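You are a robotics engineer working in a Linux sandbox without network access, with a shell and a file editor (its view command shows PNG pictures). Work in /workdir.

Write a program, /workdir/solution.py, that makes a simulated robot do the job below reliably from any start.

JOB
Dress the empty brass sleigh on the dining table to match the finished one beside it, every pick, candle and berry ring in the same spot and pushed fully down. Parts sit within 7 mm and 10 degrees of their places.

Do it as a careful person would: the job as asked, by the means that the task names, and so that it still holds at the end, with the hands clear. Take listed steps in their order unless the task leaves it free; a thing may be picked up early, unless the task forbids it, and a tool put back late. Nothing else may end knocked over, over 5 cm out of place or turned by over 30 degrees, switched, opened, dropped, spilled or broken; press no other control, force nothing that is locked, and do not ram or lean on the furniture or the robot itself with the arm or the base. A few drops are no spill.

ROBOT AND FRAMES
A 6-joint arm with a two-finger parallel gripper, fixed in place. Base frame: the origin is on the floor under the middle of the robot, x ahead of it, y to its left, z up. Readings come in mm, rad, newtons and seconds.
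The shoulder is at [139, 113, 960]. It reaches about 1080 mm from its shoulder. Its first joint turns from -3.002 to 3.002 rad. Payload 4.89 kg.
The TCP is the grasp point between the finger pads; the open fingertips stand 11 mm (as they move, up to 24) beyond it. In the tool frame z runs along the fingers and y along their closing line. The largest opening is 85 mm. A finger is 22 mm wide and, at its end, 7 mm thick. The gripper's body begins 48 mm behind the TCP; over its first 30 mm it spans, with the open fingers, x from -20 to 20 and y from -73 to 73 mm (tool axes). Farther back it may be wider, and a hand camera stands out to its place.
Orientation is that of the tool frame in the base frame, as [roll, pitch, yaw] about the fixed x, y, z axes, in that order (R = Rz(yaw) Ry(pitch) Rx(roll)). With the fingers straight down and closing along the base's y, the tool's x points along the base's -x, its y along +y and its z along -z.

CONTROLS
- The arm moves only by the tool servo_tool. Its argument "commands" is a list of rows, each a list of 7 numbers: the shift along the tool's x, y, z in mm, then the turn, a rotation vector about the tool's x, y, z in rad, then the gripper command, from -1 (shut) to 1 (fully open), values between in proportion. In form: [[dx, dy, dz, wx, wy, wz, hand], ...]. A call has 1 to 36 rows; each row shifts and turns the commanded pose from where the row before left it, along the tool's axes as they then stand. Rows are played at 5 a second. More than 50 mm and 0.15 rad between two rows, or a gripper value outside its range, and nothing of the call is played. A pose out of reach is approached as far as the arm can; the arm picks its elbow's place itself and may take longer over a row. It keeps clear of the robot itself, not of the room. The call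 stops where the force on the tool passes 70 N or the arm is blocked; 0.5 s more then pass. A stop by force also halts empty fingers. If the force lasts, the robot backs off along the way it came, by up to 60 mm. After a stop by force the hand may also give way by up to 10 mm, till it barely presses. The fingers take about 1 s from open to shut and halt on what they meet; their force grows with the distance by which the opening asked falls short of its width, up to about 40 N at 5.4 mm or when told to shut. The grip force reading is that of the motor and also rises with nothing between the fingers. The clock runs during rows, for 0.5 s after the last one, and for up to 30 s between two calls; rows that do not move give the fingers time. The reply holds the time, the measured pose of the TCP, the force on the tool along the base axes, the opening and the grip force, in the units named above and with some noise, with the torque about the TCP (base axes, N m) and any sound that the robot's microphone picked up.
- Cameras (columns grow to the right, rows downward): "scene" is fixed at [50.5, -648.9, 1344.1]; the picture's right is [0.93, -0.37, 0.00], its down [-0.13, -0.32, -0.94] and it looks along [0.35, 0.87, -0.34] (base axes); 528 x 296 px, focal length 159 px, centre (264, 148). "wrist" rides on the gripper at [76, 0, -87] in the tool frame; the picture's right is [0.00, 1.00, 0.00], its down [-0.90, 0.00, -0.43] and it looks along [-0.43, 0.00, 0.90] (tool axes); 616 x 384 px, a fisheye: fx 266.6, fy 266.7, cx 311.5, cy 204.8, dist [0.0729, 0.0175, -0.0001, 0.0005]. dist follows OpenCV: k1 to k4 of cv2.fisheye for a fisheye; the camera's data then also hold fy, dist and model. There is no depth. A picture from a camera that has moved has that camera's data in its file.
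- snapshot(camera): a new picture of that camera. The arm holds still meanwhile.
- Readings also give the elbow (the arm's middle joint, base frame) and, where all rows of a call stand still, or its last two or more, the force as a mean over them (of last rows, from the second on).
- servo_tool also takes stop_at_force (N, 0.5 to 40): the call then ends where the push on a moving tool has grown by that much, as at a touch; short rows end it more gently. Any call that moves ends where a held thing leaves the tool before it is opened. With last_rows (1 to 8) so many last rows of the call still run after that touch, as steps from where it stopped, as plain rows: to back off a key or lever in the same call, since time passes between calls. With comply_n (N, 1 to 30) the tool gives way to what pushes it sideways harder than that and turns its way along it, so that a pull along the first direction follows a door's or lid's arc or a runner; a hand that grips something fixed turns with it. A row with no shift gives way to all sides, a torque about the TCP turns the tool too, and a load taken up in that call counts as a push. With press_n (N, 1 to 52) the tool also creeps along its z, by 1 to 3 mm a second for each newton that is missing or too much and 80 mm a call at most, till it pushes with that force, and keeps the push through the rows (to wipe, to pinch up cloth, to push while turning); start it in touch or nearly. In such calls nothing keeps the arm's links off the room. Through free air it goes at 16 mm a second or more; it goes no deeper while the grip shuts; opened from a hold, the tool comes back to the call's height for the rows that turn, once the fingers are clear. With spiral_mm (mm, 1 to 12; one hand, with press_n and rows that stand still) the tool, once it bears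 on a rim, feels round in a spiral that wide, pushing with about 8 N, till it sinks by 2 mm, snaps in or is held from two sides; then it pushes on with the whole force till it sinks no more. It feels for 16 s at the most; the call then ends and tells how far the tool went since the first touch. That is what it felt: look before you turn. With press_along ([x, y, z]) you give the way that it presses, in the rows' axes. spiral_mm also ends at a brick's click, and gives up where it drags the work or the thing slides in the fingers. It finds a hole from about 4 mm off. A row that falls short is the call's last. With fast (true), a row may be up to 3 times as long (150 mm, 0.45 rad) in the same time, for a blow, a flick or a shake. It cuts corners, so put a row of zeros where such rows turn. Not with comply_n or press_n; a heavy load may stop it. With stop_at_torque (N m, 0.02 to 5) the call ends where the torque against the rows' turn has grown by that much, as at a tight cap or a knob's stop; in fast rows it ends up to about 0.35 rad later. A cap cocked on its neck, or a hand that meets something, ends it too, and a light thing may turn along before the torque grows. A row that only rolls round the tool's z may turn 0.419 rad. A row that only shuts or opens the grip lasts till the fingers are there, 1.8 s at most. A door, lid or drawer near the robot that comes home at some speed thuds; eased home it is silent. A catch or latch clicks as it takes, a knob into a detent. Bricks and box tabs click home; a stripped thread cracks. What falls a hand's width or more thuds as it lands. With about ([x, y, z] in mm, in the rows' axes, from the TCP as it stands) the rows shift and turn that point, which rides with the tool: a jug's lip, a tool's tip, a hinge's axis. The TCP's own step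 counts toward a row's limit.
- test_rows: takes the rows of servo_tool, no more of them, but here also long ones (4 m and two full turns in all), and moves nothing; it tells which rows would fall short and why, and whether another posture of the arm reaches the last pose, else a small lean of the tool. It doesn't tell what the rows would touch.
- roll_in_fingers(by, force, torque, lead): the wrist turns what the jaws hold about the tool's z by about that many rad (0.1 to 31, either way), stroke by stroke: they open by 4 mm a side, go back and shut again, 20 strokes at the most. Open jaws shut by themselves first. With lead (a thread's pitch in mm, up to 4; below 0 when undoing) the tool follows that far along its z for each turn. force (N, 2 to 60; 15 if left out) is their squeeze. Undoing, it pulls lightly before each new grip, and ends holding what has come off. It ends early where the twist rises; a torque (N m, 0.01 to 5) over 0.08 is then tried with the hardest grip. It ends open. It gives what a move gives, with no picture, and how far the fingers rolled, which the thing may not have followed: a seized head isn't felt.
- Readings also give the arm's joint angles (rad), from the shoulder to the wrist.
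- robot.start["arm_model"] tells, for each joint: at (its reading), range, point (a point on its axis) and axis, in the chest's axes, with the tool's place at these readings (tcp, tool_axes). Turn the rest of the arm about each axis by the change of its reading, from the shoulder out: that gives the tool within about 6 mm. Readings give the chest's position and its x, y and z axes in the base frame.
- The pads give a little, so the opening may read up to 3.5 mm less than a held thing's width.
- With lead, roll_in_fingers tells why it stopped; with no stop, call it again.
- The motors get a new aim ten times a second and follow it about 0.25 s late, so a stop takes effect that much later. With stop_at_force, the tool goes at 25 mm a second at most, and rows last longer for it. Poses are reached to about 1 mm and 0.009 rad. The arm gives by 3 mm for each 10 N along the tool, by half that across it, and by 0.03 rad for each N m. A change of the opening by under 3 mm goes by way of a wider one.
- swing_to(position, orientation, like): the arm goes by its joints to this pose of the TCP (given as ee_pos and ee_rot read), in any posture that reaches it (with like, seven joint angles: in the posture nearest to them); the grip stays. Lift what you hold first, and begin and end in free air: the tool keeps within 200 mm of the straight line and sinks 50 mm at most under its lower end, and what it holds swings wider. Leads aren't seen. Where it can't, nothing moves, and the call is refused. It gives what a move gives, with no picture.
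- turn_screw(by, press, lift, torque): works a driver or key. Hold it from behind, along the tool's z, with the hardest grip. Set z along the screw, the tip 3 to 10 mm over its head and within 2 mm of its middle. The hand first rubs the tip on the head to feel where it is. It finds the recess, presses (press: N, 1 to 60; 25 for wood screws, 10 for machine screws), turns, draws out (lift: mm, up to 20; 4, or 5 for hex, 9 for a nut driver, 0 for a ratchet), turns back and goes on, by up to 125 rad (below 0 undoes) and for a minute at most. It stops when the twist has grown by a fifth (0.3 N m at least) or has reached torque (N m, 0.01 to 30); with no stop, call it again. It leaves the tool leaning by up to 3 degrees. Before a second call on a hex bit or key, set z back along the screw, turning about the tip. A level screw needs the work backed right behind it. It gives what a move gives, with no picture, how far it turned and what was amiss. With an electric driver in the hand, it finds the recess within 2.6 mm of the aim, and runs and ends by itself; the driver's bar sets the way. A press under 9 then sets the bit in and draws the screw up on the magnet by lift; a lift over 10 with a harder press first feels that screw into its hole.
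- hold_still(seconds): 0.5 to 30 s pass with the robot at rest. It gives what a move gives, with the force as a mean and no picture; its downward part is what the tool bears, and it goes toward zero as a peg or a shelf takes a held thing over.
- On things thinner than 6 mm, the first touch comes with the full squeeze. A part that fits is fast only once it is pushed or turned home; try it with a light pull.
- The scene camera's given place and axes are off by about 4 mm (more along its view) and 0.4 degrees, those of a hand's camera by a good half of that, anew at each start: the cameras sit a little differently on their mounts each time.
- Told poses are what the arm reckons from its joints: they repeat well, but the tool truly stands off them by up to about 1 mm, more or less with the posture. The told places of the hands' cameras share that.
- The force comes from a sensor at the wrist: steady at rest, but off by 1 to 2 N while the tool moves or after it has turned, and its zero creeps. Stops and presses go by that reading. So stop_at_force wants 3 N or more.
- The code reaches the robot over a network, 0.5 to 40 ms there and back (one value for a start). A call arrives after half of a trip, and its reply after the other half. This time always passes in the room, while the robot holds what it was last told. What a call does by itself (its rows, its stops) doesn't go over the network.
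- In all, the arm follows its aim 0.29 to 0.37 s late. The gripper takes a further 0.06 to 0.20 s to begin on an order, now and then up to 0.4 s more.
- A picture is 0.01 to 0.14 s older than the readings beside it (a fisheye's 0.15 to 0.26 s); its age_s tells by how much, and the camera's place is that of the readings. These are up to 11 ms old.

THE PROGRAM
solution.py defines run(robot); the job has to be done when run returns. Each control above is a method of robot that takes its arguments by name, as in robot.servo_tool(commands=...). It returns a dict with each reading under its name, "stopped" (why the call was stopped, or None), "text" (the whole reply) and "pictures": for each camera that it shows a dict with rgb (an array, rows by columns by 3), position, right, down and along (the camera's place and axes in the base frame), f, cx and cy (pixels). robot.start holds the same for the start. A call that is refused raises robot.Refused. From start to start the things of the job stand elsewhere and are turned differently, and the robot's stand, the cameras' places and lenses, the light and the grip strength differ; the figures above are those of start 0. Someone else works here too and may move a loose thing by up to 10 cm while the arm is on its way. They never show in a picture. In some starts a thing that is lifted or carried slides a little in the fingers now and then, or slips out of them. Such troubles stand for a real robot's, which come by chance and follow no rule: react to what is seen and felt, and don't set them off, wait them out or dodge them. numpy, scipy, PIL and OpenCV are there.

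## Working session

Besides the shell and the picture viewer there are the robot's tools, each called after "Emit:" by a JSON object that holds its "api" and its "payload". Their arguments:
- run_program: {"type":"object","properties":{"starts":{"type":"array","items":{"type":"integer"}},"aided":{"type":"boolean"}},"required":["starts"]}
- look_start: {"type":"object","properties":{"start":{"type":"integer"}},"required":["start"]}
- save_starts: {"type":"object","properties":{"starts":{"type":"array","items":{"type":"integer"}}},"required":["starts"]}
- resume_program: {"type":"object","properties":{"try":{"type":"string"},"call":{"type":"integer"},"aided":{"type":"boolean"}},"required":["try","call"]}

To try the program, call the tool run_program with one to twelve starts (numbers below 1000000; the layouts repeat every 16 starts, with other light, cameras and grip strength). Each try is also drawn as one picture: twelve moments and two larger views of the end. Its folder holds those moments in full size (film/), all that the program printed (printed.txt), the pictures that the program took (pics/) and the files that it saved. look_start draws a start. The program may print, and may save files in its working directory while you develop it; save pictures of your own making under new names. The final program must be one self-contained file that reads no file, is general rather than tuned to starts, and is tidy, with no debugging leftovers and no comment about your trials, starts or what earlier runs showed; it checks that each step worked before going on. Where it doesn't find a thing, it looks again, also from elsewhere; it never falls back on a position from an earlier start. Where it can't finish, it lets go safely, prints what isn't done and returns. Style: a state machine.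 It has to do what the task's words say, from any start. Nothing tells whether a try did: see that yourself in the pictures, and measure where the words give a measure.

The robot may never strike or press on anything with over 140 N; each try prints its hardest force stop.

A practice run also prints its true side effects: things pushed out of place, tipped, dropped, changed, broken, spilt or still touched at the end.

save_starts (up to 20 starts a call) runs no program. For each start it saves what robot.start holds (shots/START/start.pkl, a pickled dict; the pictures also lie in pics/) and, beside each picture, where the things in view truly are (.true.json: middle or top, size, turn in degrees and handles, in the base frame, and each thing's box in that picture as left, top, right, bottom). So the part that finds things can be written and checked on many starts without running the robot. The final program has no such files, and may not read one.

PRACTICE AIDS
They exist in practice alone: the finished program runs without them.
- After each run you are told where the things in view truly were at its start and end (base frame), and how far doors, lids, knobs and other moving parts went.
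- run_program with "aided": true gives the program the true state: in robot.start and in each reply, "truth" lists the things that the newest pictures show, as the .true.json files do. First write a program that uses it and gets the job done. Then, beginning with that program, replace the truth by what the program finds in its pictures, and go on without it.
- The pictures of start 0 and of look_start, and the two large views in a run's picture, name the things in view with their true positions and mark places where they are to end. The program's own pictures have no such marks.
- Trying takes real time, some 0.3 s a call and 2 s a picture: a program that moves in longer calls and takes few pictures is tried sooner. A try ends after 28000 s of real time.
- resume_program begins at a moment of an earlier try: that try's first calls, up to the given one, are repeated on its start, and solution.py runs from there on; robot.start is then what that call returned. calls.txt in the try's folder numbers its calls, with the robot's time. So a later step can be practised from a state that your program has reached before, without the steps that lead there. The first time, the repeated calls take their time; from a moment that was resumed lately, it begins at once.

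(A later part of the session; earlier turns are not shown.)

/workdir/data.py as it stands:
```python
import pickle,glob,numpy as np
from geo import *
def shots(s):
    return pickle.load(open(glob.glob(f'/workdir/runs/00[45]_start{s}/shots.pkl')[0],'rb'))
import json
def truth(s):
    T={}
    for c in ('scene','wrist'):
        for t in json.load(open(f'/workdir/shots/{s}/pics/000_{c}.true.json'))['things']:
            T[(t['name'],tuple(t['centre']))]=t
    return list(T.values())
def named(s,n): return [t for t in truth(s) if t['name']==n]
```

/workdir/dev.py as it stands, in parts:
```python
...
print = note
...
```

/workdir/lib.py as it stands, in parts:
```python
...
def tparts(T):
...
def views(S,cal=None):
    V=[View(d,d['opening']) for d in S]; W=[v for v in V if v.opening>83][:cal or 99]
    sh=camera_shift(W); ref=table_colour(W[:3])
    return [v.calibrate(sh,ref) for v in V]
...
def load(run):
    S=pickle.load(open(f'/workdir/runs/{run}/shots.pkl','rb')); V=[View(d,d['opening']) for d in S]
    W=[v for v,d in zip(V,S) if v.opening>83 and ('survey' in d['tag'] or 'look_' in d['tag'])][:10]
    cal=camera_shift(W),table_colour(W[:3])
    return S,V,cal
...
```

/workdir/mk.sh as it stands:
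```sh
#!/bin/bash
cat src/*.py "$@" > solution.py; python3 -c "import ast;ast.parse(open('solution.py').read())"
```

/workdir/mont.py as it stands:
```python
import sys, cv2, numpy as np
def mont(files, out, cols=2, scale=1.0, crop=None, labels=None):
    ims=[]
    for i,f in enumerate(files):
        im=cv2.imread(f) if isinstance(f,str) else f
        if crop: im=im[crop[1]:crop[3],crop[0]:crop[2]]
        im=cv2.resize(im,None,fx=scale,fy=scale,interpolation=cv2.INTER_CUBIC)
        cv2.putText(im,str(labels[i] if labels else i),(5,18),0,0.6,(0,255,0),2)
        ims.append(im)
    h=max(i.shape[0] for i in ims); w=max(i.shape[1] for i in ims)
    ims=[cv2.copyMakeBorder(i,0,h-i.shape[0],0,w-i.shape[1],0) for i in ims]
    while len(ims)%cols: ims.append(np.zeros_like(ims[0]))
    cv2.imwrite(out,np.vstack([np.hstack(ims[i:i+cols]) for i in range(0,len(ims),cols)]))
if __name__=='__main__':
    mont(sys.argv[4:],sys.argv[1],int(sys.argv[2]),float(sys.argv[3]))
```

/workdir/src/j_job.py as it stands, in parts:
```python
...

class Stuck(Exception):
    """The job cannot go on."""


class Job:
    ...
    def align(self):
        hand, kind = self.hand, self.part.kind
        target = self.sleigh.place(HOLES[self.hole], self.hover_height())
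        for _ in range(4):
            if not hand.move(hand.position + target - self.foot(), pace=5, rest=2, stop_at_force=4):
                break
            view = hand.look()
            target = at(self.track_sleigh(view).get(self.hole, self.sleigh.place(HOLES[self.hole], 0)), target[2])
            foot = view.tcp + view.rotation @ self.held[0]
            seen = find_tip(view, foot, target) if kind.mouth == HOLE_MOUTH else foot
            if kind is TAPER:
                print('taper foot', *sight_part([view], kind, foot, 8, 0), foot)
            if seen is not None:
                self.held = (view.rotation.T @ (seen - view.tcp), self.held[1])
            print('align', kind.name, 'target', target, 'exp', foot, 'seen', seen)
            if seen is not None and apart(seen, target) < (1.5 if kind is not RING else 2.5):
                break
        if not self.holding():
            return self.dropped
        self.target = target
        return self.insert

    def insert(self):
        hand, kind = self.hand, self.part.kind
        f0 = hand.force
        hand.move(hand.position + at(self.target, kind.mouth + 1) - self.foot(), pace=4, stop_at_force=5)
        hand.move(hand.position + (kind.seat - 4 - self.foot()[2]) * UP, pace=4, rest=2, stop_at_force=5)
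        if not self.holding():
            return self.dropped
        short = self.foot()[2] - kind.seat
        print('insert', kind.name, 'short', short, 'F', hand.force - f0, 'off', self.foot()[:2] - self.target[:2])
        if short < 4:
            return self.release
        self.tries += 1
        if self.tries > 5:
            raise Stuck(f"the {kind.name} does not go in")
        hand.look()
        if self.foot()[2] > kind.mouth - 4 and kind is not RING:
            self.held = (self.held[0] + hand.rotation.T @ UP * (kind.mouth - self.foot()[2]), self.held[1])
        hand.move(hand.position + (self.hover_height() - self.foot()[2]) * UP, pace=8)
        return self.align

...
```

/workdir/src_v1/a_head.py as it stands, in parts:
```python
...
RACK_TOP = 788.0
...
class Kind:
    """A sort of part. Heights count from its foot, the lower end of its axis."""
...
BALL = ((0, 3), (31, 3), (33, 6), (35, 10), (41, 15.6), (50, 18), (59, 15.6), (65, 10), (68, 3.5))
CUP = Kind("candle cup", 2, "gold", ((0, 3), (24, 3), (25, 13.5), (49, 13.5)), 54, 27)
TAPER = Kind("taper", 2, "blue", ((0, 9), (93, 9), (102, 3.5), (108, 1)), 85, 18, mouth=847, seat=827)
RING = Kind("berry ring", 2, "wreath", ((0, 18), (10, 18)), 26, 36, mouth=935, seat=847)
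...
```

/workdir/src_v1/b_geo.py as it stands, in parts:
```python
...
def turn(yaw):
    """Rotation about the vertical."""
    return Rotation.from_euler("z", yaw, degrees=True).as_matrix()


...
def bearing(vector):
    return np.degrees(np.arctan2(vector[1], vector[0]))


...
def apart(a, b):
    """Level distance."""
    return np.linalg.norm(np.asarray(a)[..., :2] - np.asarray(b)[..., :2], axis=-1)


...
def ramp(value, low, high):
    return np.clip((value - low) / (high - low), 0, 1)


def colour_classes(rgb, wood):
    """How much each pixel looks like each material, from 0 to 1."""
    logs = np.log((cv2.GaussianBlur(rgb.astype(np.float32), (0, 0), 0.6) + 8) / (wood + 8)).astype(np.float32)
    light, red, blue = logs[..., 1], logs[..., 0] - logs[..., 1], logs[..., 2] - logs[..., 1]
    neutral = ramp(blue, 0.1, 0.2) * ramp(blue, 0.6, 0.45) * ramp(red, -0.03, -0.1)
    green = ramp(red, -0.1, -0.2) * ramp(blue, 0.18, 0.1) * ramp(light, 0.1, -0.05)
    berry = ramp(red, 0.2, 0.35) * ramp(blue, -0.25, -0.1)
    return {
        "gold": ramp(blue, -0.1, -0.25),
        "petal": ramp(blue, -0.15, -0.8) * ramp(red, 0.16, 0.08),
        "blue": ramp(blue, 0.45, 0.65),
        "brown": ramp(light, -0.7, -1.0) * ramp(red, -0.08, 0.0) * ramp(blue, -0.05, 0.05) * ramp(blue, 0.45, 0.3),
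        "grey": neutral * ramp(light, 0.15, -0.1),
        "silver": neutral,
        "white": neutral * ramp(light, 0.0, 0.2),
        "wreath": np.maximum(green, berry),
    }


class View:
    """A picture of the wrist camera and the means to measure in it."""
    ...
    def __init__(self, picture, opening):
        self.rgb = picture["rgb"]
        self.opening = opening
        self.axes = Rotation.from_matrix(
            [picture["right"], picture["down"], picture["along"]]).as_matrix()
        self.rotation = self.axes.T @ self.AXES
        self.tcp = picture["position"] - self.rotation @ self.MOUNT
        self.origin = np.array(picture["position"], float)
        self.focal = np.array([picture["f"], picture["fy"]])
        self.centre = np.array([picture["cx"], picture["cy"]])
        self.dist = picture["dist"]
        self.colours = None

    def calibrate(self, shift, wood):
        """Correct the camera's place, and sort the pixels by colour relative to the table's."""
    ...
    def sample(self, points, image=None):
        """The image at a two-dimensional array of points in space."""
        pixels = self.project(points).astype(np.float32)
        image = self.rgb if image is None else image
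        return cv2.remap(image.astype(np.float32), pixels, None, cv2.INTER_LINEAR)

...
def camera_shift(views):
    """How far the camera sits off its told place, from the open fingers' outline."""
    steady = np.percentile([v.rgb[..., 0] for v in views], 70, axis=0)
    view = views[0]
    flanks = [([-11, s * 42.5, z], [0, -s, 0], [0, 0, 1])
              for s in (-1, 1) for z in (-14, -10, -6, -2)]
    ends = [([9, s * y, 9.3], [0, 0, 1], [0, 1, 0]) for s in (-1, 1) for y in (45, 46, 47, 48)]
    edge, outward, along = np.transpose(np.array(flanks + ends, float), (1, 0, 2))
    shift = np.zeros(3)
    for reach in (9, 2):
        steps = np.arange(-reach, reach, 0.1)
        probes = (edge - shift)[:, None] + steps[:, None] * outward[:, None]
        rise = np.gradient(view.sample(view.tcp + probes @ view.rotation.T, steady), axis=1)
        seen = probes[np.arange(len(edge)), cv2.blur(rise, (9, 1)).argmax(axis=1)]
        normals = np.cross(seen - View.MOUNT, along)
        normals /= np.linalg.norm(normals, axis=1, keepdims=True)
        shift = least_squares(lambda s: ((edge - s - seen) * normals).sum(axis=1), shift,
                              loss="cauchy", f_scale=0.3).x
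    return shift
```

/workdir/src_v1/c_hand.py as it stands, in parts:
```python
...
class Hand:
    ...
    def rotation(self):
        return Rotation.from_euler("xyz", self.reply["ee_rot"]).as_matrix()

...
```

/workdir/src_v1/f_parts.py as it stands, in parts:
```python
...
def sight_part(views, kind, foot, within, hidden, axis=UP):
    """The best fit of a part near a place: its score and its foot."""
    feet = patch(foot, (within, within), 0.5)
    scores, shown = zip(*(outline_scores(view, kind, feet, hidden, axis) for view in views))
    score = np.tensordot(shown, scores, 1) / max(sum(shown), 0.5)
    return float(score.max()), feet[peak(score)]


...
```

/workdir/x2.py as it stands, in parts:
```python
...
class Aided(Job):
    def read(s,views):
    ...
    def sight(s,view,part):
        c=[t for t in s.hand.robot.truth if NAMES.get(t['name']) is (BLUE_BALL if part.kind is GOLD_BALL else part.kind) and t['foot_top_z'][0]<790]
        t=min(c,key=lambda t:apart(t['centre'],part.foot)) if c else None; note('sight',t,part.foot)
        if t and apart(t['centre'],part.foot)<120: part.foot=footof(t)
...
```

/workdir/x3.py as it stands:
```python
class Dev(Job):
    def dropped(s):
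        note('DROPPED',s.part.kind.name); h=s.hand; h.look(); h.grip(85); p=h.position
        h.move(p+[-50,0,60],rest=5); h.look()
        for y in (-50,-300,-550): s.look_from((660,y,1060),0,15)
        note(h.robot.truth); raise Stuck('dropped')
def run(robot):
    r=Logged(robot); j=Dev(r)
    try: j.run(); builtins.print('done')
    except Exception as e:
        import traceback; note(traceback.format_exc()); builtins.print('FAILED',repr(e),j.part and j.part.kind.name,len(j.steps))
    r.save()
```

View /workdir/v/a.png

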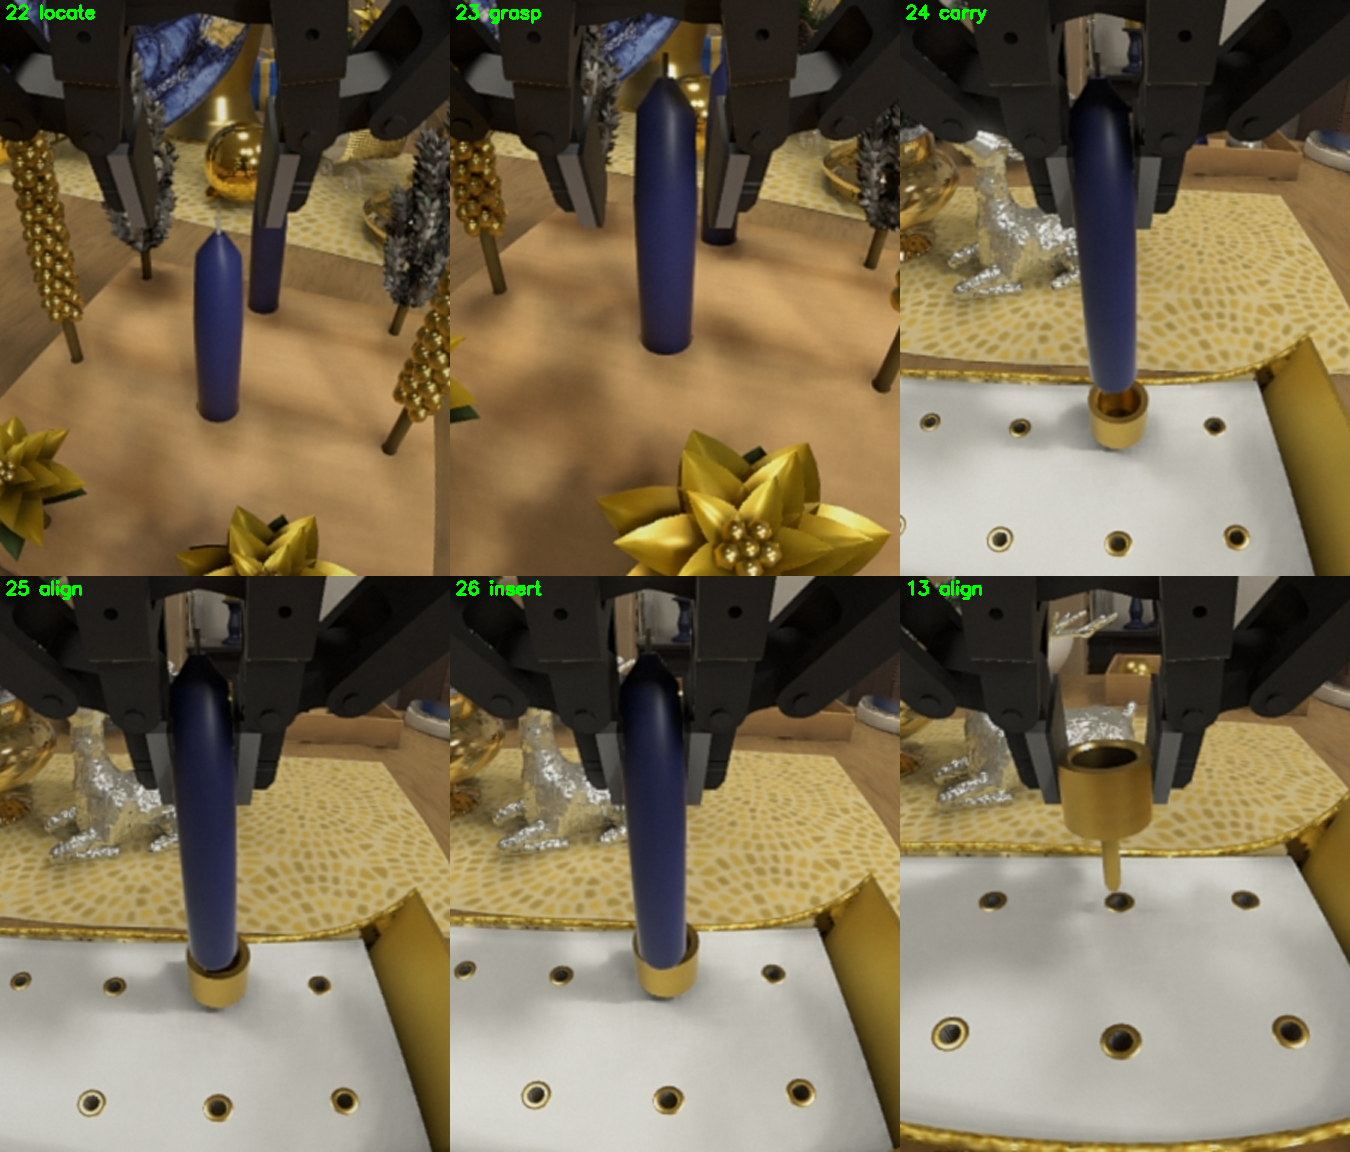

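```bash
cd /workdir && python3 - <<'E'
p='src/b_geo.py'; s=open(p).read()
s=s.replace('''def colour_classes(''','''def true_edge(mask, rgb):
    """The mask, grown to where the colour is halfway between that inside and that outside it."""
    rgb = rgb.astype(np.float32)
    inside, outside = mask > 0.9, cv2.dilate(mask, np.ones((7, 7))) < 0.1
    fore, back = (cv2.blur(rgb * zone[..., None], (9, 9)) / (cv2.blur(np.float32(zone), (9, 9))[..., None] + 1e-6)
                  for zone in (inside, outside))
    share = ((rgb - back) * (fore - back)).sum(axis=-1) / (((fore - back) ** 2).sum(axis=-1) + 100)
    rim = ~inside & (cv2.dilate(np.uint8(inside), np.ones((5, 5))) > 0)
    return np.where(rim, np.clip(share, mask, 1), mask)


def colour_classes(''')
s=s.replace('"blue": ramp(blue, 0.45, 0.65),','"blue": true_edge(ramp(blue, 0.45, 0.65), rgb),')
s=s.replace('''        self.origin = np.array(picture["position"], float)
''','''        self.origin = np.array(picture["position"], float)
''')
s=s.replace('''    view = views[0]
    flanks''','''    view = views[0]
    applied = view.rotation.T @ (view.origin - view.tcp) - View.MOUNT
    flanks''')
s=s.replace("view.sample(view.tcp + probes @ view.rotation.T, steady)","view.sample(view.tcp + (probes + applied) @ view.rotation.T, steady)")
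open(p,'w').write(s)
E
cat > t16.py <<'E'
from lib import *
import sys
from dataclasses import replace
D=[]
for run in ('010_start9','010_start13'):
    S,V,cal=load(run)
    for i,(d,v) in enumerate(zip(S,V)):
        if d['tag'].startswith('locate') or d['tag'].startswith('grasp'):
            v.calibrate(*cal); P=tparts(d['truth']); p=min(P,key=lambda p:apart(p.foot,v.tcp)); D.append((v,p))
for s in range(16):
    V=views(shots(s)); P=tparts(truth(s)); D+=[(V[9],p) for p in P if p.kind is TAPER][:1]+[(V[6],p) for p in P if p.kind is CUP][1:]
def test(K,k):
    R=[]
    for v,p in D:
        if p.kind is K:
            sc,f=sight_part([v],k,p.foot,8,RACK_TOP); R.append([sc,*((f-p.foot)@turn(bearing(p.foot-v.origin)))[:2]])
    R=np.array(R); print(k.coloured,'near',R[:-16].mean(0),R[:-16].std(0),'far',R[-16:].mean(0),R[-16:].std(0))
for lo,hi,r in ((28,50,13),(29,50,13.5),(30,50,13),(29,49,13),(30,51,13)): test(CUP,replace(CUP,coloured=((lo,r),(hi,r))))
for a,b,r in ((97,108,9),(100,108,9),(100,110,9),(100,108,8.5),(102,108,8.5)): test(TAPER,replace(TAPER,coloured=((0,r),(a,r),(b,3.1))))
E
python3 t16.py
```

```text
((28, 13), (50, 13)) near [0.82 2.07 1.03] [0.08 1.48 0.24] far [ 0.61 -2.49 -0.2 ] [0.12 1.99 0.69]
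((29, 13.5), (50, 13.5)) near [0.85 1.79 0.95] [0.07 1.46 0.24] far [ 0.59 -2.53 -0.15] [0.13 1.99 0.7 ]
((30, 13), (50, 13)) near [0.8  0.3  1.01] [0.07 1.6  0.26] far [ 0.61 -2.74 -0.09] [0.11 1.96 0.76]
((29, 13), (49, 13)) near [0.79 1.81 1.02] [0.07 1.63 0.26] far [ 0.62 -1.96 -0.2 ] [0.11 1.99 0.71]
((30, 13), (51, 13)) near [ 0.82 -0.15  0.94] [0.07 1.4  0.21] far [ 0.61 -3.36 -0.13] [0.12 1.75 0.7 ]
((0, 9), (97, 9), (108, 3.1)) near [0.86 0.45 1.19] [0.02 0.44 0.1 ] far [ 0.85 -0.06 -0.3 ] [0.01 1.25 0.89]
((0, 9), (100, 9), (108, 3.1)) near [0.85 0.28 1.14] [0.02 0.64 0.16] far [ 0.85 -0.81 -0.36] [0.01 1.38 0.93]
((0, 9), (100, 9), (110, 3.1)) near [ 0.83 -1.23  1.18] [0.02 0.49 0.14] far [ 0.84 -1.32 -0.32] [0.01 1.51 0.91]
((0, 8.5), (100, 8.5), (108, 3.1)) near [ 0.88 -0.    1.15] [0.02 0.89 0.16] far [ 0.86 -1.01 -0.29] [0.01 1.49 0.94]
((0, 8.5), (102, 8.5), (108, 3.1)) near [ 0.87 -0.84  1.14] [0.02 0.64 0.13] far [ 0.86 -1.47 -0.29] [0.01 1.46 0.91]
```

```bash
cd /workdir && python3 - <<'E'
p='src/a_head.py'; s=open(p).read()
s=s.replace('''(49, 13.5)), 54, 27)''','''(49, 13.5)), 54, 27,
           coloured=((29, 13), (50, 13)))''')
s=s.replace('''((0, 9), (93, 9), (102, 3.5), (108, 1)), 85, 18, mouth=847, seat=827)''','''((0, 9), (98, 9), (108, 3.1)), 85, 18, mouth=847, seat=827)
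TAPER_END = Kind("taper's end", 0, "blue", ((0, 8.7), (24, 8.7)), 0, 0)''')
open(p,'w').write(s)
E
cat > t17.py <<'E'
from lib import *
import sys
for run in sys.argv[1:]:
    S,V,cal=load(run)
    for i,(d,v) in enumerate(zip(S,V)):
        T=[t for t in d['truth'] if t['name']=='short taper' and apart(t['centre'],v.tcp)<15 and t['foot_top_z'][0]>840]
        if T and v.opening<22:
            v.calibrate(*cal); t=T[0]; f=np.array([*t['centre'][:2],t['foot_top_z'][0]]); sc,g=sight_part([v],TAPER_END,f,8,0)
            print(run,i,d['tag'],t['tilt'],f,round(sc,2),g-f,v.tcp-f)
E
sed -i "s/if v.opening>83 and ('survey' in d\['tag'\] or 'look_' in d\['tag'\])/if v.opening>83 and ('survey' in d['tag'] or 'look_' in d['tag'])/" lib.py; python3 t17.py 009_start9 010_start9 010_start13
```

```text
009_start9 22 carry 1 [ 833. -412.  870.] 0.66 [3.5 0.5 0. ] [ 0.03  0.42 85.73]
009_start9 23 align 1 [ 832. -413.  856.] 0.67 [4.  1.5 0. ] [ 0.65  0.7  86.18]
009_start9 24 align 1 [ 832. -411.  856.] 0.68 [3.5 0.5 0. ] [ 0.34  0.09 85.96]
009_start9 25 align 1 [ 832. -411.  856.] 0.68 [3.5 0.5 0. ] [ 0.44  0.09 85.86]
009_start9 26 align 1 [ 832. -411.  856.] 0.68 [3.5 0.5 0. ] [ 0.34 -0.01 85.86]
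009_start9 27 align 1 [ 832. -413.  855.] 0.67 [4. 1. 0.] [ 0.75  0.71 85.89]
009_start9 31 carry 0 [ 822. -269.  870.] 0.67 [4.5 0.5 0. ] [ 0.29  0.77 86.04]
009_start9 32 align 0 [ 822. -268.  857.] 0.67 [3.5 0.5 0. ] [ 0.5   0.88 85.67]
009_start9 33 align 0 [ 822. -268.  855.] 0.67 [4. 0. 0.] [-0.2   0.27 86.87]
010_start9 24 carry 2 [ 824. -411.  870.] 0.65 [ 3.5 -0.5  0. ] [ 7.96  1.84 85.32]
010_start9 25 align 2 [ 824. -411.  855.] 0.67 [ 3.5 -0.5  0. ] [ 7.95  1.72 85.88]
010_start9 26 insert 2 [ 824. -411.  847.] 0.67 [3.5 0.  0. ] [ 8.24  1.81 84.74]
010_start9 27 align 1 [ 825. -411.  855.] 0.67 [ 2.5 -1.   0. ] [ 7.85  1.14 85.18]
010_start9 28 insert 1 [ 824. -410.  847.] 0.67 [ 3.5 -0.5  0. ] [ 8.24  1.24 84.74]
010_start9 29 align 1 [ 824. -410.  855.] 0.66 [ 3.  -0.5  0. ] [ 8.16  1.4  85.4 ]
010_start9 30 insert 1 [ 824. -411.  847.] 0.67 [4.  0.5 0. ] [ 8.63  1.94 84.83]
010_start9 31 align 1 [ 824. -410.  856.] 0.66 [ 3. -1.  0.] [ 8.36  0.92 84.8 ]
010_start9 32 insert 1 [ 824. -410.  847.] 0.67 [ 3.5 -0.5  0. ] [ 8.34  1.01 84.74]
010_start9 33 align 1 [ 824. -410.  856.] 0.67 [ 3.  -0.5  0. ] [ 8.26  1.23 85.2 ]
010_start9 34 insert 1 [ 824. -410.  846.] 0.67 [ 3.5 -0.5  0. ] [ 7.85  1.14 85.68]
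010_start9 35 align 1 [ 823. -410.  856.] 0.66 [ 3.5 -0.5  0. ] [ 8.95  1.34 84.78]
010_start13 65 carry 1 [ 791. -176.  869.] 0.63 [2.5 1.5 0. ] [ 3.76  1.52 86.52]
010_start13 66 align 1 [ 792. -175.  856.] 0.63 [3.  1.5 0. ] [ 4.76  1.39 85.91]
010_start13 67 insert 2 [ 791. -174.  846.] 0.65 [1. 0. 0.] [ 5.34  0.92 86.66]
010_start13 68 align 2 [ 791. -176.  855.] 0.64 [0.5 1.  0. ] [ 4.76  1.63 86.53]
010_start13 69 insert 3 [ 792. -176.  846.] 0.65 [0.  0.5 0. ] [ 4.88  1.61 86.48]
010_start13 70 align 3 [ 792. -176.  856.] 0.65 [-0.5  1.   0. ] [ 4.67  1.72 85.85]
010_start13 71 insert 3 [ 792. -175.  846.] 0.66 [-0.5  0.   0. ] [ 5.07  0.98 86.33]
010_start13 72 align 3 [ 791. -175.  855.] 0.66 [0.  0.5 0. ] [ 5.66  1.13 86.31]
010_start13 73 insert 4 [ 790. -175.  846.] 0.67 [0. 1. 0.] [ 5.58  1.83 86.46]
010_start13 74 align 4 [ 791. -175.  854.] 0.66 [0. 1. 0.] [ 5.75  1.43 86.6 ]
010_start13 75 insert 4 [ 791. -176.  846.] 0.66 [-1.   1.5  0. ] [ 4.98  1.83 86.36]
010_start13 76 align 4 [ 791. -174.  855.] 0.66 [0.  0.5 0. ] [ 5.96  1.   86.32]
010_start13 77 align 4 [ 792. -175.  855.] 0.66 [-1.   0.5  0. ] [ 5.07  1.04 86.45]
```

```bash
cd /workdir && python3 - <<'E'
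p='src/a_head.py'; s=open(p).read()
s=s.replace('((0, 8.7), (24, 8.7))','((3, 8.7), (24, 8.7))')
open(p,'w').write(s)
p='src/j_job.py'; s=open(p).read()
s=s.replace("""                print('taper foot', *sight_part([view], kind, foot, 8, 0), foot)
""","""                seen = sight_part([view], TAPER_END, foot, 10, 0)[1]
""")
s=s.replace("self.target = target\n","self.target = target + turn(self.place_yaw) @ FEELERS[self.tries]\n")
s=s.replace("if self.tries > 5:","if self.tries == len(FEELERS):")
s=s.replace("class Stuck(","""# Where the foot is set down, try by try, relative to the hole as seen: mostly along the line of sight.
FEELERS = [(x, y, 0) for x, y in ((0, 0), (0, 0), (-2, 0), (2, 0), (-4, 0), (4, 0), (0, 2), (0, -2))]


class Stuck(""")
open(p,'w').write(s)
E
python3 t17.py 009_start9 | head -4; ./mk.sh dev.py x3.py
```

```text
009_start9 22 carry 1 [ 833. -412.  870.] 0.65 [1.  0.5 0. ] [ 0.03  0.42 85.73]
009_start9 23 align 1 [ 832. -413.  856.] 0.66 [1.5 1.  0. ] [ 0.65  0.7  86.18]
009_start9 24 align 1 [ 832. -411.  856.] 0.67 [1.  0.5 0. ] [ 0.34  0.09 85.96]
009_start9 25 align 1 [ 832. -411.  856.] 0.67 [1.  0.5 0. ] [ 0.44  0.09 85.86]
```

Emit:
{"api": "run_program", "payload": {"starts": [0,1,2,3,4,5,6,7], "aided": true}}

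```text
start 0: the program ran to its end; ended at 571 s after 391 calls; force stops 0; side effects: none; picture: runs/011_start0/film.png
truly, at the start (base frame, mm): brass sleigh middle [942.0, -311.0, 822.0], turned -90.0 degrees; poinsettia pick middle [746.0, 76.0, 797.0], turned -82.0 degrees; poinsettia pick middle [757.0, -4.0, 797.0], turned -82.0 degrees; berry spike middle [817.0, 120.0, 835.0], turned -82.0 degrees; berry spike middle [836.0, -29.0, 835.0], turned -82.0 degrees; snowy fir pick middle [891.0, 129.0, 842.0], turned -82.0 degrees; short taper middle [826.0, 46.0, 819.0], turned -82.0 degrees; short taper middle [900.0, 56.0, 819.0], turned -82.0 degrees; snowy fir pick middle [911.0, -19.0, 842.0], turned -82.0 degrees; candle cup middle [795.0, -110.0, 790.0], turned -98.0 degrees; candle cup middle [785.0, -176.0, 790.0], turned -98.0 degrees; cone pick middle [775.0, -242.0, 804.0], turned -98.0 degrees; ball pick middle [765.0, -309.0, 800.0], turned -98.0 degrees; ball pick middle [755.0, -375.0, 800.0], turned -98.0 degrees; reindeer pick middle [745.0, -443.0, 813.0], turned -98.0 degrees; berry ring middle [780.0, -516.0, 765.0], turned 164.0 degrees
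truly, at the end (base frame, mm): brass sleigh middle [942.0, -311.0, 822.0], turned -90.0 degrees; poinsettia pick middle [913.0, -188.0, 830.0], turned -90.0 degrees; poinsettia pick middle [914.0, -333.0, 830.0], turned -89.0 degrees; berry spike middle [971.0, -285.0, 868.0], turned -129.0 degrees; berry spike middle [969.0, -332.0, 868.0], turned -111.0 degrees; snowy fir pick middle [971.0, -189.0, 875.0], turned -120.0 degrees; short taper middle [970.0, -380.0, 881.0], turned -115.0 degrees; short taper middle [969.0, -236.0, 881.0], turned -96.0 degrees; snowy fir pick middle [972.0, -430.0, 874.0], turned -139.0 degrees; candle cup middle [969.0, -236.0, 822.0], turned -117.0 degrees; candle cup middle [970.0, -380.0, 822.0], turned -89.0 degrees; cone pick middle [913.0, -285.0, 836.0], turned -97.0 degrees; ball pick middle [914.0, -237.0, 832.0], turned -43.0 degrees; ball pick middle [914.0, -381.0, 832.0], turned -148.0 degrees; reindeer pick middle [914.0, -429.0, 845.0], turned -90.0 degrees; berry ring middle [968.0, -237.0, 852.0], turned 125.0 degrees
done

start 1: the program ran to its end; ended at 609 s after 457 calls; force stops 0; side effects: sl flower is still touched; picture: runs/011_start1/film.png
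truly, at the start (base frame, mm): brass sleigh middle [783.0, -339.0, 822.0], turned -91.0 degrees; poinsettia pick middle [650.0, 67.0, 797.0], turned -90.0 degrees; poinsettia pick middle [651.0, -13.0, 797.0], turned -90.0 degrees; berry spike middle [726.0, 102.0, 835.0], turned -90.0 degrees; berry spike middle [727.0, -48.0, 835.0], turned -90.0 degrees; snowy fir pick middle [801.0, 102.0, 842.0], turned -90.0 degrees; short taper middle [726.0, 28.0, 819.0], turned -90.0 degrees; short taper middle [801.0, 28.0, 819.0], turned -90.0 degrees; snowy fir pick middle [802.0, -48.0, 842.0], turned -90.0 degrees; candle cup middle [671.0, -211.0, 790.0], turned -95.0 degrees; candle cup middle [666.0, -277.0, 790.0], turned -95.0 degrees; cone pick middle [660.0, -344.0, 804.0], turned -95.0 degrees; ball pick middle [654.0, -411.0, 800.0], turned -95.0 degrees; ball pick middle [648.0, -478.0, 800.0], turned -95.0 degrees; reindeer pick middle [642.0, -546.0, 813.0], turned -95.0 degrees; berry ring middle [621.0, -630.0, 765.0], turned 79.0 degrees
truly, at the end (base frame, mm): brass sleigh middle [783.0, -339.0, 822.0], turned -91.0 degrees; poinsettia pick middle [759.0, -215.0, 854.0], turned -92.0 degrees; poinsettia pick middle [755.0, -360.0, 830.0], turned -90.0 degrees; berry spike middle [813.0, -315.0, 868.0], turned -136.0 degrees; berry spike middle [810.0, -361.0, 868.0], turned -118.0 degrees; snowy fir pick middle [815.0, -218.0, 874.0], turned -126.0 degrees; short taper middle [809.0, -409.0, 881.0], turned -117.0 degrees; short taper middle [813.0, -265.0, 881.0], turned -105.0 degrees; snowy fir pick middle [810.0, -459.0, 874.0], turned -113.0 degrees; candle cup middle [812.0, -265.0, 822.0], turned -109.0 degrees; candle cup middle [810.0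, -409.0, 822.0], turned -93.0 degrees; cone pick middle [755.0, -312.0, 836.0], turned -96.0 degrees; ball pick middle [756.0, -263.0, 832.0], turned -42.0 degrees; ball pick middle [753.0, -407.0, 832.0], turned -139.0 degrees; reindeer pick middle [753.0, -457.0, 846.0], turned -92.0 degrees; berry ring middle [808.0, -410.0, 852.0], turned 72.0 degrees
FAILED Stuck('the poinsettia does not go in') poinsettia 1

start 2: the program ran to its end; ended at 554 s after 397 calls; force stops 0; side effects: none; picture: runs/011_start2/film.png
truly, at the start (base frame, mm): brass sleigh middle [916.0, -199.0, 822.0], turned -82.0 degrees; poinsettia pick middle [764.0, 161.0, 797.0], turned -77.0 degrees; poinsettia pick middle [782.0, 83.0, 797.0], turned -77.0 degrees; berry spike middle [830.0, 212.0, 835.0], turned -77.0 degrees; berry spike middle [863.0, 66.0, 835.0], turned -77.0 degrees; snowy fir pick middle [903.0, 229.0, 842.0], turned -77.0 degrees; short taper middle [846.0, 139.0, 819.0], turned -77.0 degrees; short taper middle [919.0, 156.0, 819.0], turned -77.0 degrees; snowy fir pick middle [937.0, 83.0, 842.0], turned -77.0 degrees; candle cup middle [789.0, -18.0, 790.0], turned -95.0 degrees; candle cup middle [783.0, -85.0, 790.0], turned -95.0 degrees; cone pick middle [778.0, -152.0, 804.0], turned -95.0 degrees; ball pick middle [772.0, -219.0, 800.0], turned -95.0 degrees; ball pick middle [766.0, -285.0, 800.0], turned -95.0 degrees; reindeer pick middle [760.0, -354.0, 813.0], turned -95.0 degrees; berry ring middle [795.0, -433.0, 765.0], turned -174.0 degrees
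truly, at the end (base frame, mm): brass sleigh middle [916.0, -199.0, 822.0], turned -82.0 degrees; poinsettia pick middle [871.0, -81.0, 830.0], turned -83.0 degrees; poinsettia pick middle [891.0, -223.0, 830.0], turned -81.0 degrees; berry spike middle [942.0, -170.0, 868.0], turned -112.0 degrees; berry spike middle [948.0, -215.0, 868.0], turned -95.0 degrees; snowy fir pick middle [929.0, -75.0, 874.0], turned -105.0 degrees; short taper middle [953.0, -264.0, 881.0], turned -101.0 degrees; short taper middle [933.0, -121.0, 881.0], turned -90.0 degrees; snowy fir pick middle [962.0, -313.0, 874.0], turned -93.0 degrees; candle cup middle [933.0, -121.0, 822.0], turned -107.0 degrees; candle cup middle [953.0, -264.0, 822.0], turned -85.0 degrees; cone pick middle [884.0, -176.0, 836.0], turned -87.0 degrees; ball pick middle [878.0, -129.0, 832.0], turned -29.0 degrees; ball pick middle [897.0, -271.0, 832.0], turned -136.0 degrees; reindeer pick middle [904.0, -320.0, 845.0], turned -83.0 degrees; berry ring middle [932.0, -121.0, 852.0], turned -131.0 degrees
done

start 3: the program ran to its end; ended at 176 s after 122 calls; force stops 0; side effects: none; picture: runs/011_start3/film.png
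truly, at the start (base frame, mm): brass sleigh middle [886.0, -292.0, 822.0], turned -85.0 degrees; poinsettia pick middle [731.0, 110.0, 797.0], turned -96.0 degrees; poinsettia pick middle [722.0, 30.0, 797.0], turned -96.0 degrees; berry spike middle [810.0, 136.0, 835.0], turned -96.0 degrees; berry spike middle [794.0, -13.0, 835.0], turned -96.0 degrees; snowy fir pick middle [884.0, 128.0, 842.0], turned -96.0 degrees; short taper middle [801.0, 62.0, 819.0], turned -96.0 degrees; short taper middle [876.0, 54.0, 819.0], turned -96.0 degrees; snowy fir pick middle [869.0, -21.0, 842.0], turned -96.0 degrees; candle cup middle [734.0, -92.0, 790.0], turned -91.0 degrees; candle cup middle [733.0, -159.0, 790.0], turned -91.0 degrees; cone pick middle [732.0, -226.0, 804.0], turned -91.0 degrees; ball pick middle [730.0, -293.0, 800.0], turned -91.0 degrees; ball pick middle [729.0, -360.0, 800.0], turned -91.0 degrees; reindeer pick middle [728.0, -429.0, 813.0], turned -91.0 degrees; berry ring middle [756.0, -593.0, 765.0], turned 17.0 degrees
truly, at the end (base frame, mm): brass sleigh middle [886.0, -292.0, 822.0], turned -85.0 degrees; poinsettia pick middle [730.0, 110.0, 797.0], turned -96.0 degrees; poinsettia pick middle [722.0, 30.0, 797.0], turned -96.0 degrees; berry spike middle [810.0, 136.0, 835.0], turned -96.0 degrees; berry spike middle [793.0, -13.0, 835.0], turned -96.0 degrees; snowy fir pick middle [884.0, 128.0, 842.0], turned -96.0 degrees; short taper middle [921.0, -358.0, 881.0], turned -105.0 degrees; short taper middle [908.0, -215.0, 881.0], turned -101.0 degrees; snowy fir pick middle [869.0, -21.0, 842.0], turned -96.0 degrees; cone pick middle [731.0, -226.0, 804.0], turned -91.0 degrees; ball pick middle [730.0, -293.0, 800.0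], turned -91.0 degrees; berry ring middle [802.0, -516.0, 765.0], turned 5.0 degrees; berry ring middle [684.0, -493.0, 765.0], turned 123.0 degrees; tent card middle [729.0, -720.0, 781.0], turned -77.0 degrees; finished centerpiece middle [884.0, -683.0, 856.0], turned -93.0 degrees; pick rail middle [731.0, -260.0, 772.0], turned -91.0 degrees
FAILED Stuck('nothing held') berry ring 12

start 4: the program ran to its end; ended at 617 s after 485 calls; force stops 0; side effects: none; picture: runs/011_start4/film.png
truly, at the start (base frame, mm): brass sleigh middle [756.0, -258.0, 822.0], turned -91.0 degrees; poinsettia pick middle [650.0, 117.0, 797.0], turned -98.0 degrees; poinsettia pick middle [639.0, 38.0, 797.0], turned -98.0 degrees; berry spike middle [729.0, 141.0, 835.0], turned -98.0 degrees; berry spike middle [709.0, -7.0, 835.0], turned -98.0 degrees; snowy fir pick middle [804.0, 131.0, 842.0], turned -98.0 degrees; short taper middle [719.0, 68.0, 819.0], turned -98.0 degrees; short taper middle [793.0, 58.0, 819.0], turned -98.0 degrees; snowy fir pick middle [784.0, -18.0, 842.0], turned -98.0 degrees; candle cup middle [652.0, -99.0, 790.0], turned -90.0 degrees; candle cup middle [652.0, -166.0, 790.0], turned -90.0 degrees; cone pick middle [652.0, -233.0, 804.0], turned -90.0 degrees; ball pick middle [652.0, -300.0, 800.0], turned -90.0 degrees; ball pick middle [653.0, -367.0, 800.0], turned -90.0 degrees; reindeer pick middle [653.0, -435.0, 813.0], turned -90.0 degrees; berry ring middle [671.0, -511.0, 765.0], turned -59.0 degrees
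truly, at the end (base frame, mm): brass sleigh middle [756.0, -258.0, 822.0], turned -91.0 degrees; poinsettia pick middle [731.0, -135.0, 830.0], turned -91.0 degrees; poinsettia pick middle [728.0, -279.0, 830.0], turned -91.0 degrees; berry spike middle [787.0, -234.0, 868.0], turned -139.0 degrees; berry spike middle [785.0, -282.0, 868.0], turned -123.0 degrees; snowy fir pick middle [789.0, -138.0, 874.0], turned -131.0 degrees; short taper middle [782.0, -328.0, 881.0], turned -114.0 degrees; short taper middle [786.0, -184.0, 881.0], turned -110.0 degrees; snowy fir pick middle [783.0, -378.0, 875.0], turned -120.0 degrees; candle cup middle [786.0, -184.0, 822.0], turned -109.0 degrees; candle cup middle [783.0, -328.0, 822.0], turned -91.0 degrees; cone pick middle [729.0, -230.0, 836.0], turned -94.0 degrees; ball pick middle [730.0, -183.0, 832.0], turned -40.0 degrees; ball pick middle [727.0, -327.0, 832.0], turned -138.0 degrees; reindeer pick middle [725.0, -376.0, 845.0], turned -92.0 degrees; berry ring middle [785.0, -184.0, 852.0], turned -80.0 degrees
done

start 5: the program ran to its end; ended at 576 s after 415 calls; force stops 0; side effects: none; picture: runs/011_start5/film.png
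truly, at the start (base frame, mm): brass sleigh middle [855.0, -216.0, 822.0], turned -102.0 degrees; poinsettia pick middle [735.0, 191.0, 797.0], turned -95.0 degrees; poinsettia pick middle [729.0, 111.0, 797.0], turned -95.0 degrees; berry spike middle [814.0, 219.0, 835.0], turned -95.0 degrees; berry spike middle [801.0, 70.0, 835.0], turned -95.0 degrees; snowy fir pick middle [889.0, 213.0, 842.0], turned -95.0 degrees; short taper middle [807.0, 145.0, 819.0], turned -95.0 degrees; short taper middle [882.0, 139.0, 819.0], turned -95.0 degrees; snowy fir pick middle [877.0, 63.0, 842.0], turned -95.0 degrees; candle cup middle [712.0, -78.0, 790.0], turned -89.0 degrees; candle cup middle [714.0, -145.0, 790.0], turned -89.0 degrees; cone pick middle [715.0, -212.0, 804.0], turned -89.0 degrees; ball pick middle [717.0, -279.0, 800.0], turned -89.0 degrees; ball pick middle [718.0, -346.0, 800.0], turned -89.0 degrees; reindeer pick middle [720.0, -415.0, 813.0], turned -89.0 degrees; berry ring middle [737.0, -492.0, 765.0], turned 57.0 degrees
truly, at the end (base frame, mm): brass sleigh middle [855.0, -216.0, 822.0], turned -102.0 degrees; poinsettia pick middle [853.0, -89.0, 830.0], turned -102.0 degrees; poinsettia pick middle [824.0, -231.0, 830.0], turned -102.0 degrees; berry spike middle [890.0, -197.0, 868.0], turned -149.0 degrees; berry spike middle [878.0, -242.0, 868.0], turned -134.0 degrees; snowy fir pick middle [909.0, -103.0, 874.0], turned -142.0 degrees; short taper middle [869.0, -289.0, 881.0], turned -123.0 degrees; short taper middle [898.0, -148.0, 881.0], turned -120.0 degrees; snowy fir pick middle [859.0, -338.0, 875.0], turned -131.0 degrees; candle cup middle [898.0, -148.0, 822.0], turned -118.0 degrees; candle cup middle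 [869.0, -289.0, 822.0], turned -102.0 degrees; cone pick middle [834.0, -184.0, 836.0], turned -100.0 degrees; ball pick middle [843.0, -136.0, 832.0], turned -47.0 degrees; ball pick middle [813.0, -278.0, 832.0], turned -144.0 degrees; reindeer pick middle [804.0, -326.0, 845.0], turned -102.0 degrees; berry ring middle [896.0, -148.0, 852.0], turned 88.0 degrees
done

start 6: the program ran to its end; ended at 557 s after 393 calls; force stops 0; side effects: none; picture: runs/011_start6/film.png
truly, at the start (base frame, mm): brass sleigh middle [810.0, -288.0, 822.0], turned -86.0 degrees; poinsettia pick middle [675.0, 61.0, 797.0], turned -79.0 degrees; poinsettia pick middle [690.0, -18.0, 797.0], turned -79.0 degrees; berry spike middle [744.0, 108.0, 835.0], turned -79.0 degrees; berry spike middle [771.0, -39.0, 835.0], turned -79.0 degrees; snowy fir pick middle [818.0, 122.0, 842.0], turned -79.0 degrees; short taper middle [756.0, 35.0, 819.0], turned -79.0 degrees; short taper middle [830.0, 49.0, 819.0], turned -79.0 degrees; snowy fir pick middle [845.0, -25.0, 842.0], turned -79.0 degrees; candle cup middle [652.0, -126.0, 790.0], turned -85.0 degrees; candle cup middle [658.0, -193.0, 790.0], turned -85.0 degrees; cone pick middle [665.0, -260.0, 804.0], turned -85.0 degrees; ball pick middle [671.0, -326.0, 800.0], turned -85.0 degrees; ball pick middle [677.0, -393.0, 800.0], turned -85.0 degrees; reindeer pick middle [684.0, -462.0, 813.0], turned -85.0 degrees; berry ring middle [708.0, -537.0, 765.0], turned -88.0 degrees
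truly, at the end (base frame, mm): brass sleigh middle [810.0, -288.0, 822.0], turned -86.0 degrees; poinsettia pick middle [774.0, -167.0, 830.0], turned -86.0 degrees; poinsettia pick middle [784.0, -311.0, 830.0], turned -86.0 degrees; berry spike middle [838.0, -260.0, 868.0], turned -116.0 degrees; berry spike middle [840.0, -307.0, 868.0], turned -99.0 degrees; snowy fir pick middle [831.0, -164.0, 875.0], turned -109.0 degrees; short taper middle [843.0, -355.0, 881.0], turned -104.0 degrees; short taper middle [833.0, -212.0, 881.0], turned -94.0 degrees; snowy fir pick middle [849.0, -405.0, 874.0], turned -97.0 degrees; candle cup middle [832.0, -212.0, 822.0], turned -102.0 degrees; candle cup middle [843.0, -355.0, 822.0], turned -87.0 degrees; cone pick middle [780.0, -263.0, 836.0], turned -83.0 degrees; ball pick middle [777.0, -216.0, 832.0], turned -30.0 degrees; ball pick middle [788.0, -359.0, 832.0], turned -127.0 degrees; reindeer pick middle [791.0, -408.0, 845.0], turned -86.0 degrees; berry ring middle [831.0, -212.0, 852.0], turned -108.0 degrees
done

start 7: the program ran to its end; ended at 204 s after 142 calls; force stops 0; side effects: sl deer is still touched; picture: runs/011_start7/film.png
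truly, at the start (base frame, mm): brass sleigh middle [857.0, -232.0, 822.0], turned -86.0 degrees; poinsettia pick middle [752.0, 144.0, 797.0], turned -99.0 degrees; poinsettia pick middle [739.0, 65.0, 797.0], turned -99.0 degrees; berry spike middle [832.0, 165.0, 835.0], turned -99.0 degrees; berry spike middle [808.0, 17.0, 835.0], turned -99.0 degrees; snowy fir pick middle [906.0, 153.0, 842.0], turned -99.0 degrees; short taper middle [819.0, 92.0, 819.0], turned -99.0 degrees; short taper middle [893.0, 80.0, 819.0], turned -99.0 degrees; snowy fir pick middle [882.0, 5.0, 842.0], turned -99.0 degrees; candle cup middle [696.0, -109.0, 790.0], turned -88.0 degrees; candle cup middle [699.0, -176.0, 790.0], turned -88.0 degrees; cone pick middle [701.0, -243.0, 804.0], turned -88.0 degrees; ball pick middle [703.0, -310.0, 800.0], turned -88.0 degrees; ball pick middle [706.0, -377.0, 800.0], turned -88.0 degrees; reindeer pick middle [708.0, -445.0, 813.0], turned -88.0 degrees; berry ring middle [706.0, -507.0, 765.0], turned 167.0 degrees
truly, at the end (base frame, mm): brass sleigh middle [857.0, -232.0, 822.0], turned -86.0 degrees; short taper middle [879.0, -155.0, 881.0], turned -106.0 degrees; snowy fir pick middle [882.0, 5.0, 842.0], turned -99.0 degrees; ball pick middle [706.0, -377.0, 800.0], turned -88.0 degrees; reindeer pick middle [709.0, -444.0, 813.0], turned -84.0 degrees; berry ring middle [706.0, -507.0, 765.0], turned 167.0 degrees; tent card middle [767.0, -624.0, 781.0], turned -65.0 degrees; finished centerpiece middle [893.0, -636.0, 856.0], turned -89.0 degrees; pick rail middle [702.0, -276.0, 772.0], turned -88.0 degrees
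FAILED Stuck('blocked') berry ring 11
```

```bash
cd /workdir; for s in 3 7; do echo == $s; grep -v "^  #\|^  pic\|^track\|^align\|^approach\|^pressed" runs/011_start$s/log.txt | cut -c1-260 | head -30; done; echo == 1; grep -v "^  #\|^  pic\|^track" runs/011_start1/log.txt | cut -c1-200 | tail -48 | head -40
```

```text
== 3
rack [798.92, 59.67, 765.3] -6.0 -5.89 [('poinsettia', 0.56), ('poinsettia', 0.55), ('berry spike', 0.63), ('taper', 0.82), ('berry spike', 0.62), ('fir', 0.65), ('taper', 0.77), ('fir', 0.71)]
rack [729.92, -258.33, 765.3] -1.5 -0.84 [('candle cup', 0.71), ('candle cup', 0.68), ('cone', 0.74), ('blue ball', 0.8), ('gold ball', 0.67), ('reindeer', 0.5)]
pattern [('reindeer', 0.53), ('gold ball', 0.62), ('poinsettia', 0.5), ('cone', 0.7), ('blue ball', 0.86), ('poinsettia', 0.5), ('fir', 0.49), ('taper', 0.78), ('berry spike', 0.54), ('berry spike', 0.6), ('taper', 0.83), ('fir', 0.65)]
rings [array([ 756.91572353, -592.83335119,  760.        ]), array([ 684.91572353, -493.33335119,  760.        ])] [0.460467666387558, 0.39838850498199463]
sight candle cup 0.76 [732.54, -159.17, 765.3] [733.04, -158.67, 765.3]
insert candle cup short -0.9 F [-0.23, 0.47, 4.24] off [0.24, 0.13]
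sight candle cup 0.9 [733.29, -92.39, 765.3] [734.29, -91.39, 765.3]
insert candle cup short -0.6 F [-0.81, 0.24, 4.24] off [0.13, 0.22]
sight taper 0.83 [798.92, 61.17, 765.3] [799.92, 62.67, 765.3]
insert taper short 0.29 F [-0.74, -0.87, 5.83] off [-0.0, -0.55]
sight taper 0.83 [873.5, 53.83, 765.3] [874.5, 54.33, 765.3]
insert taper short 0.5 F [-0.41, 1.01, 0.84] off [-0.27, -0.57]
sight berry ring 0.7 [756.92, -592.83, 760.0] [756.92, -593.33, 760.0]
Traceback (most recent call last):
  File "solution.py", line 1006, in run
    try: j.run(); builtins.print('done')
         ~~~~~^^
  File "solution.py", line 671, in run
    state = state()
  File "solution.py", line 869, in grasp
    raise Stuck("nothing held")
<run_path>.Stuck: nothing held

== 7
rack [816.04, 90.69, 765.3] -9.0 -9.29 [('poinsettia', 0.62), ('poinsettia', 0.63), ('berry spike', 0.63), ('taper', 0.76), ('berry spike', 0.67), ('fir', 0.6), ('taper', 0.73), ('fir', 0.64)]
rack [702.04, -275.31, 765.3] 1.5 2.31 [('candle cup', 0.71), ('candle cup', 0.68), ('cone', 0.7), ('blue ball', 0.85), ('gold ball', 0.7), ('reindeer', 0.54)]
pattern [('reindeer', 0.45), ('gold ball', 0.53), ('poinsettia', 0.53), ('cone', 0.62), ('blue ball', 0.82), ('poinsettia', 0.53), ('fir', 0.47), ('taper', 0.71), ('berry spike', 0.67), ('berry spike', 0.69), ('taper', 0.78), ('fir', 0.65)]
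rings [array([ 707.04117879, -506.31422859,  760.        ]), array([ 681.54117879, -628.31422859,  760.        ])] [0.4700280427932739, 0.4032287299633026]
sight candle cup 0.88 [699.42, -176.15, 765.3] [700.42, -176.15, 765.3]
insert candle cup short -0.5 F [0.87, -0.3, 3.74] off [-0.06, 0.43]
sight candle cup 0.85 [696.17, -108.87, 765.3] [697.67, -109.37, 765.3]
insert candle cup short -0.3 F [-0.85, 0.23, 0.99] off [-0.55, -0.14]
sight taper 0.85 [819.04, 92.69, 765.3] [821.04, 91.19, 765.3]
insert taper short 0.6 F [-1.55, -0.41, 2.35] off [-0.22, -0.58]
sight taper 0.86 [892.62, 80.45, 765.3] [894.12, 78.95, 765.3]
insert taper short 0.19 F [-1.05, -0.04, 6.06] off [-0.74, -0.68]
sight berry ring 0.71 [681.54, -628.31, 760.0] [682.54, -630.31, 760.0]
insert berry ring short -0.2 F [0.65, 0.71, 4.52] off [1.33, 0.55]
sight berry ring 0.66 [707.04, -506.31, 760.0] [708.04, -509.81, 760.0]
Traceback (most recent call last):
  File "solution.py", line 1006, in run
    try: j.run(); builtins.print('done')
         ~~~~~^^
  File "solution.py", line 671, in run
    state = state()
  File "solution.py", line 865, in grasp
    raise Stuck("blocked")
<run_path>.Stuck: blocked

== 1
sight blue ball 0.92 [653.89, -410.61, 765.3] [656.39, -411.11, 765.3]
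align blue ball target [757.3, -262.24, 831.97] exp [757.4, -261.97, 833.22] seen [755.78, -263.57, 833.22]
align blue ball target [757.0, -262.41, 831.97] exp [757.36, -261.35, 831.91] seen [757.2, -261.51, 831.91]
insert blue ball short -0.41 F [0.3, 0.21, 1.41] off [-0.38, -0.04]
pressed blue ball -0.51 [-0.54, 1.11, 6.3]
approach gold ball 1 [30.0, -17.02, -61.14] 6.0 0.7
sight gold ball 0.67 [647.9, -477.04, 765.3] [648.9, -477.04, 765.3]
align gold ball target [754.41, -406.3, 831.93] exp [755.03, -405.58, 832.03] seen [754.04, -406.15, 832.03]
insert gold ball short -0.7 F [-2.16, 0.68, 0.54] off [-0.35, -0.58]
pressed gold ball -0.8 [-1.56, 0.55, 5.01]
approach poinsettia 2 [30.0, 55.38, 53.86] 2.78 2.78
sight poinsettia 0.58 [649.38, -12.39, 765.3] [649.88, -12.39, 765.3]
align poinsettia target [755.34, -358.31, 832.87] exp [755.17, -357.17, 833.05] seen [755.47, -357.94, 833.05]
insert poinsettia short 20.9 F [0.27, 0.46, 0.11] off [-0.82, -1.53]
align poinsettia target [755.09, -358.31, 832.66] exp [755.6, -357.51, 833.1] seen [754.1, -359.25, 833.1]
insert poinsettia short 27.2 F [0.52, 0.06, 1.01] off [-0.43, -0.81]
align poinsettia target [754.84, -358.31, 833.16] exp [754.73, -357.45, 833.41] seen [756.75, -354.96, 833.41]
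align poinsettia target [754.84, -358.31, 833.16] exp [754.77, -357.0, 833.29] seen [754.63, -357.18, 833.29]
insert poinsettia short -0.51 F [2.87, 0.83, 5.18] off [0.9, -0.05]
pressed poinsettia -0.51 [-0.82, 0.8, 6.1]
approach poinsettia 5 [30.0, 35.38, 33.86] 2.6 2.6
sight poinsettia 0.62 [649.38, 66.11, 765.3] [648.88, 68.11, 765.3]
align poinsettia target [757.95, -214.59, 832.93] exp [757.83, -214.14, 833.29] seen [758.48, -215.09, 833.29]
insert poinsettia short 24.1 F [0.59, 0.55, 0.66] off [0.83, -0.25]
align poinsettia target [757.95, -214.59, 832.96] exp [758.98, -214.1, 832.99] seen [759.17, -213.97, 832.99]
insert poinsettia short 10.3 F [-0.21, -0.6, 0.09] off [-0.57, -0.67]
align poinsettia target [757.7, -214.59, 832.94] exp [758.32, -213.31, 833.23] seen [758.13, -213.44, 833.23]
insert poinsettia short 4.69 F [0.96, -0.66, -1.14] off [0.94, 0.13]
align poinsettia target [757.45, -214.84, 832.96] exp [758.22, -214.11, 832.84] seen [758.41, -213.98, 832.84]
insert poinsettia short 23.98 F [0.32, -0.25, 0.72] off [-0.03, 0.19]
align poinsettia target [756.95, -214.59, 832.97] exp [758.11, -214.47, 833.16] seen [758.3, -214.34, 833.16]
insert poinsettia short 23.69 F [0.11, 0.16, -0.07] off [-0.36, 0.01]
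align poinsettia target [757.45, -214.59, 832.95] exp [757.51, -214.57, 833.56] seen [757.51, -214.57, 833.56]
insert poinsettia short 23.5 F [0.14, -0.2, 0.08] off [0.3, -0.75]
align poinsettia target [757.7, -214.34, 832.93] exp [758.58, -213.35, 833.04] seen [758.2, -213.61, 833.04]
insert poinsettia short 23.9 F [0.56, -0.7, 0.28] off [0.01, -0.19]
align poinsettia target [757.45, -214.84, 832.99] exp [758.03, -213.83, 832.75] seen [758.22, -213.7, 832.75]
insert poinsettia short 23.39 F [1.1, -0.46, 0.6] off [0.42, 0.36]
Traceback (most recent call last):
  File "solution.py", line 1006, in run
```

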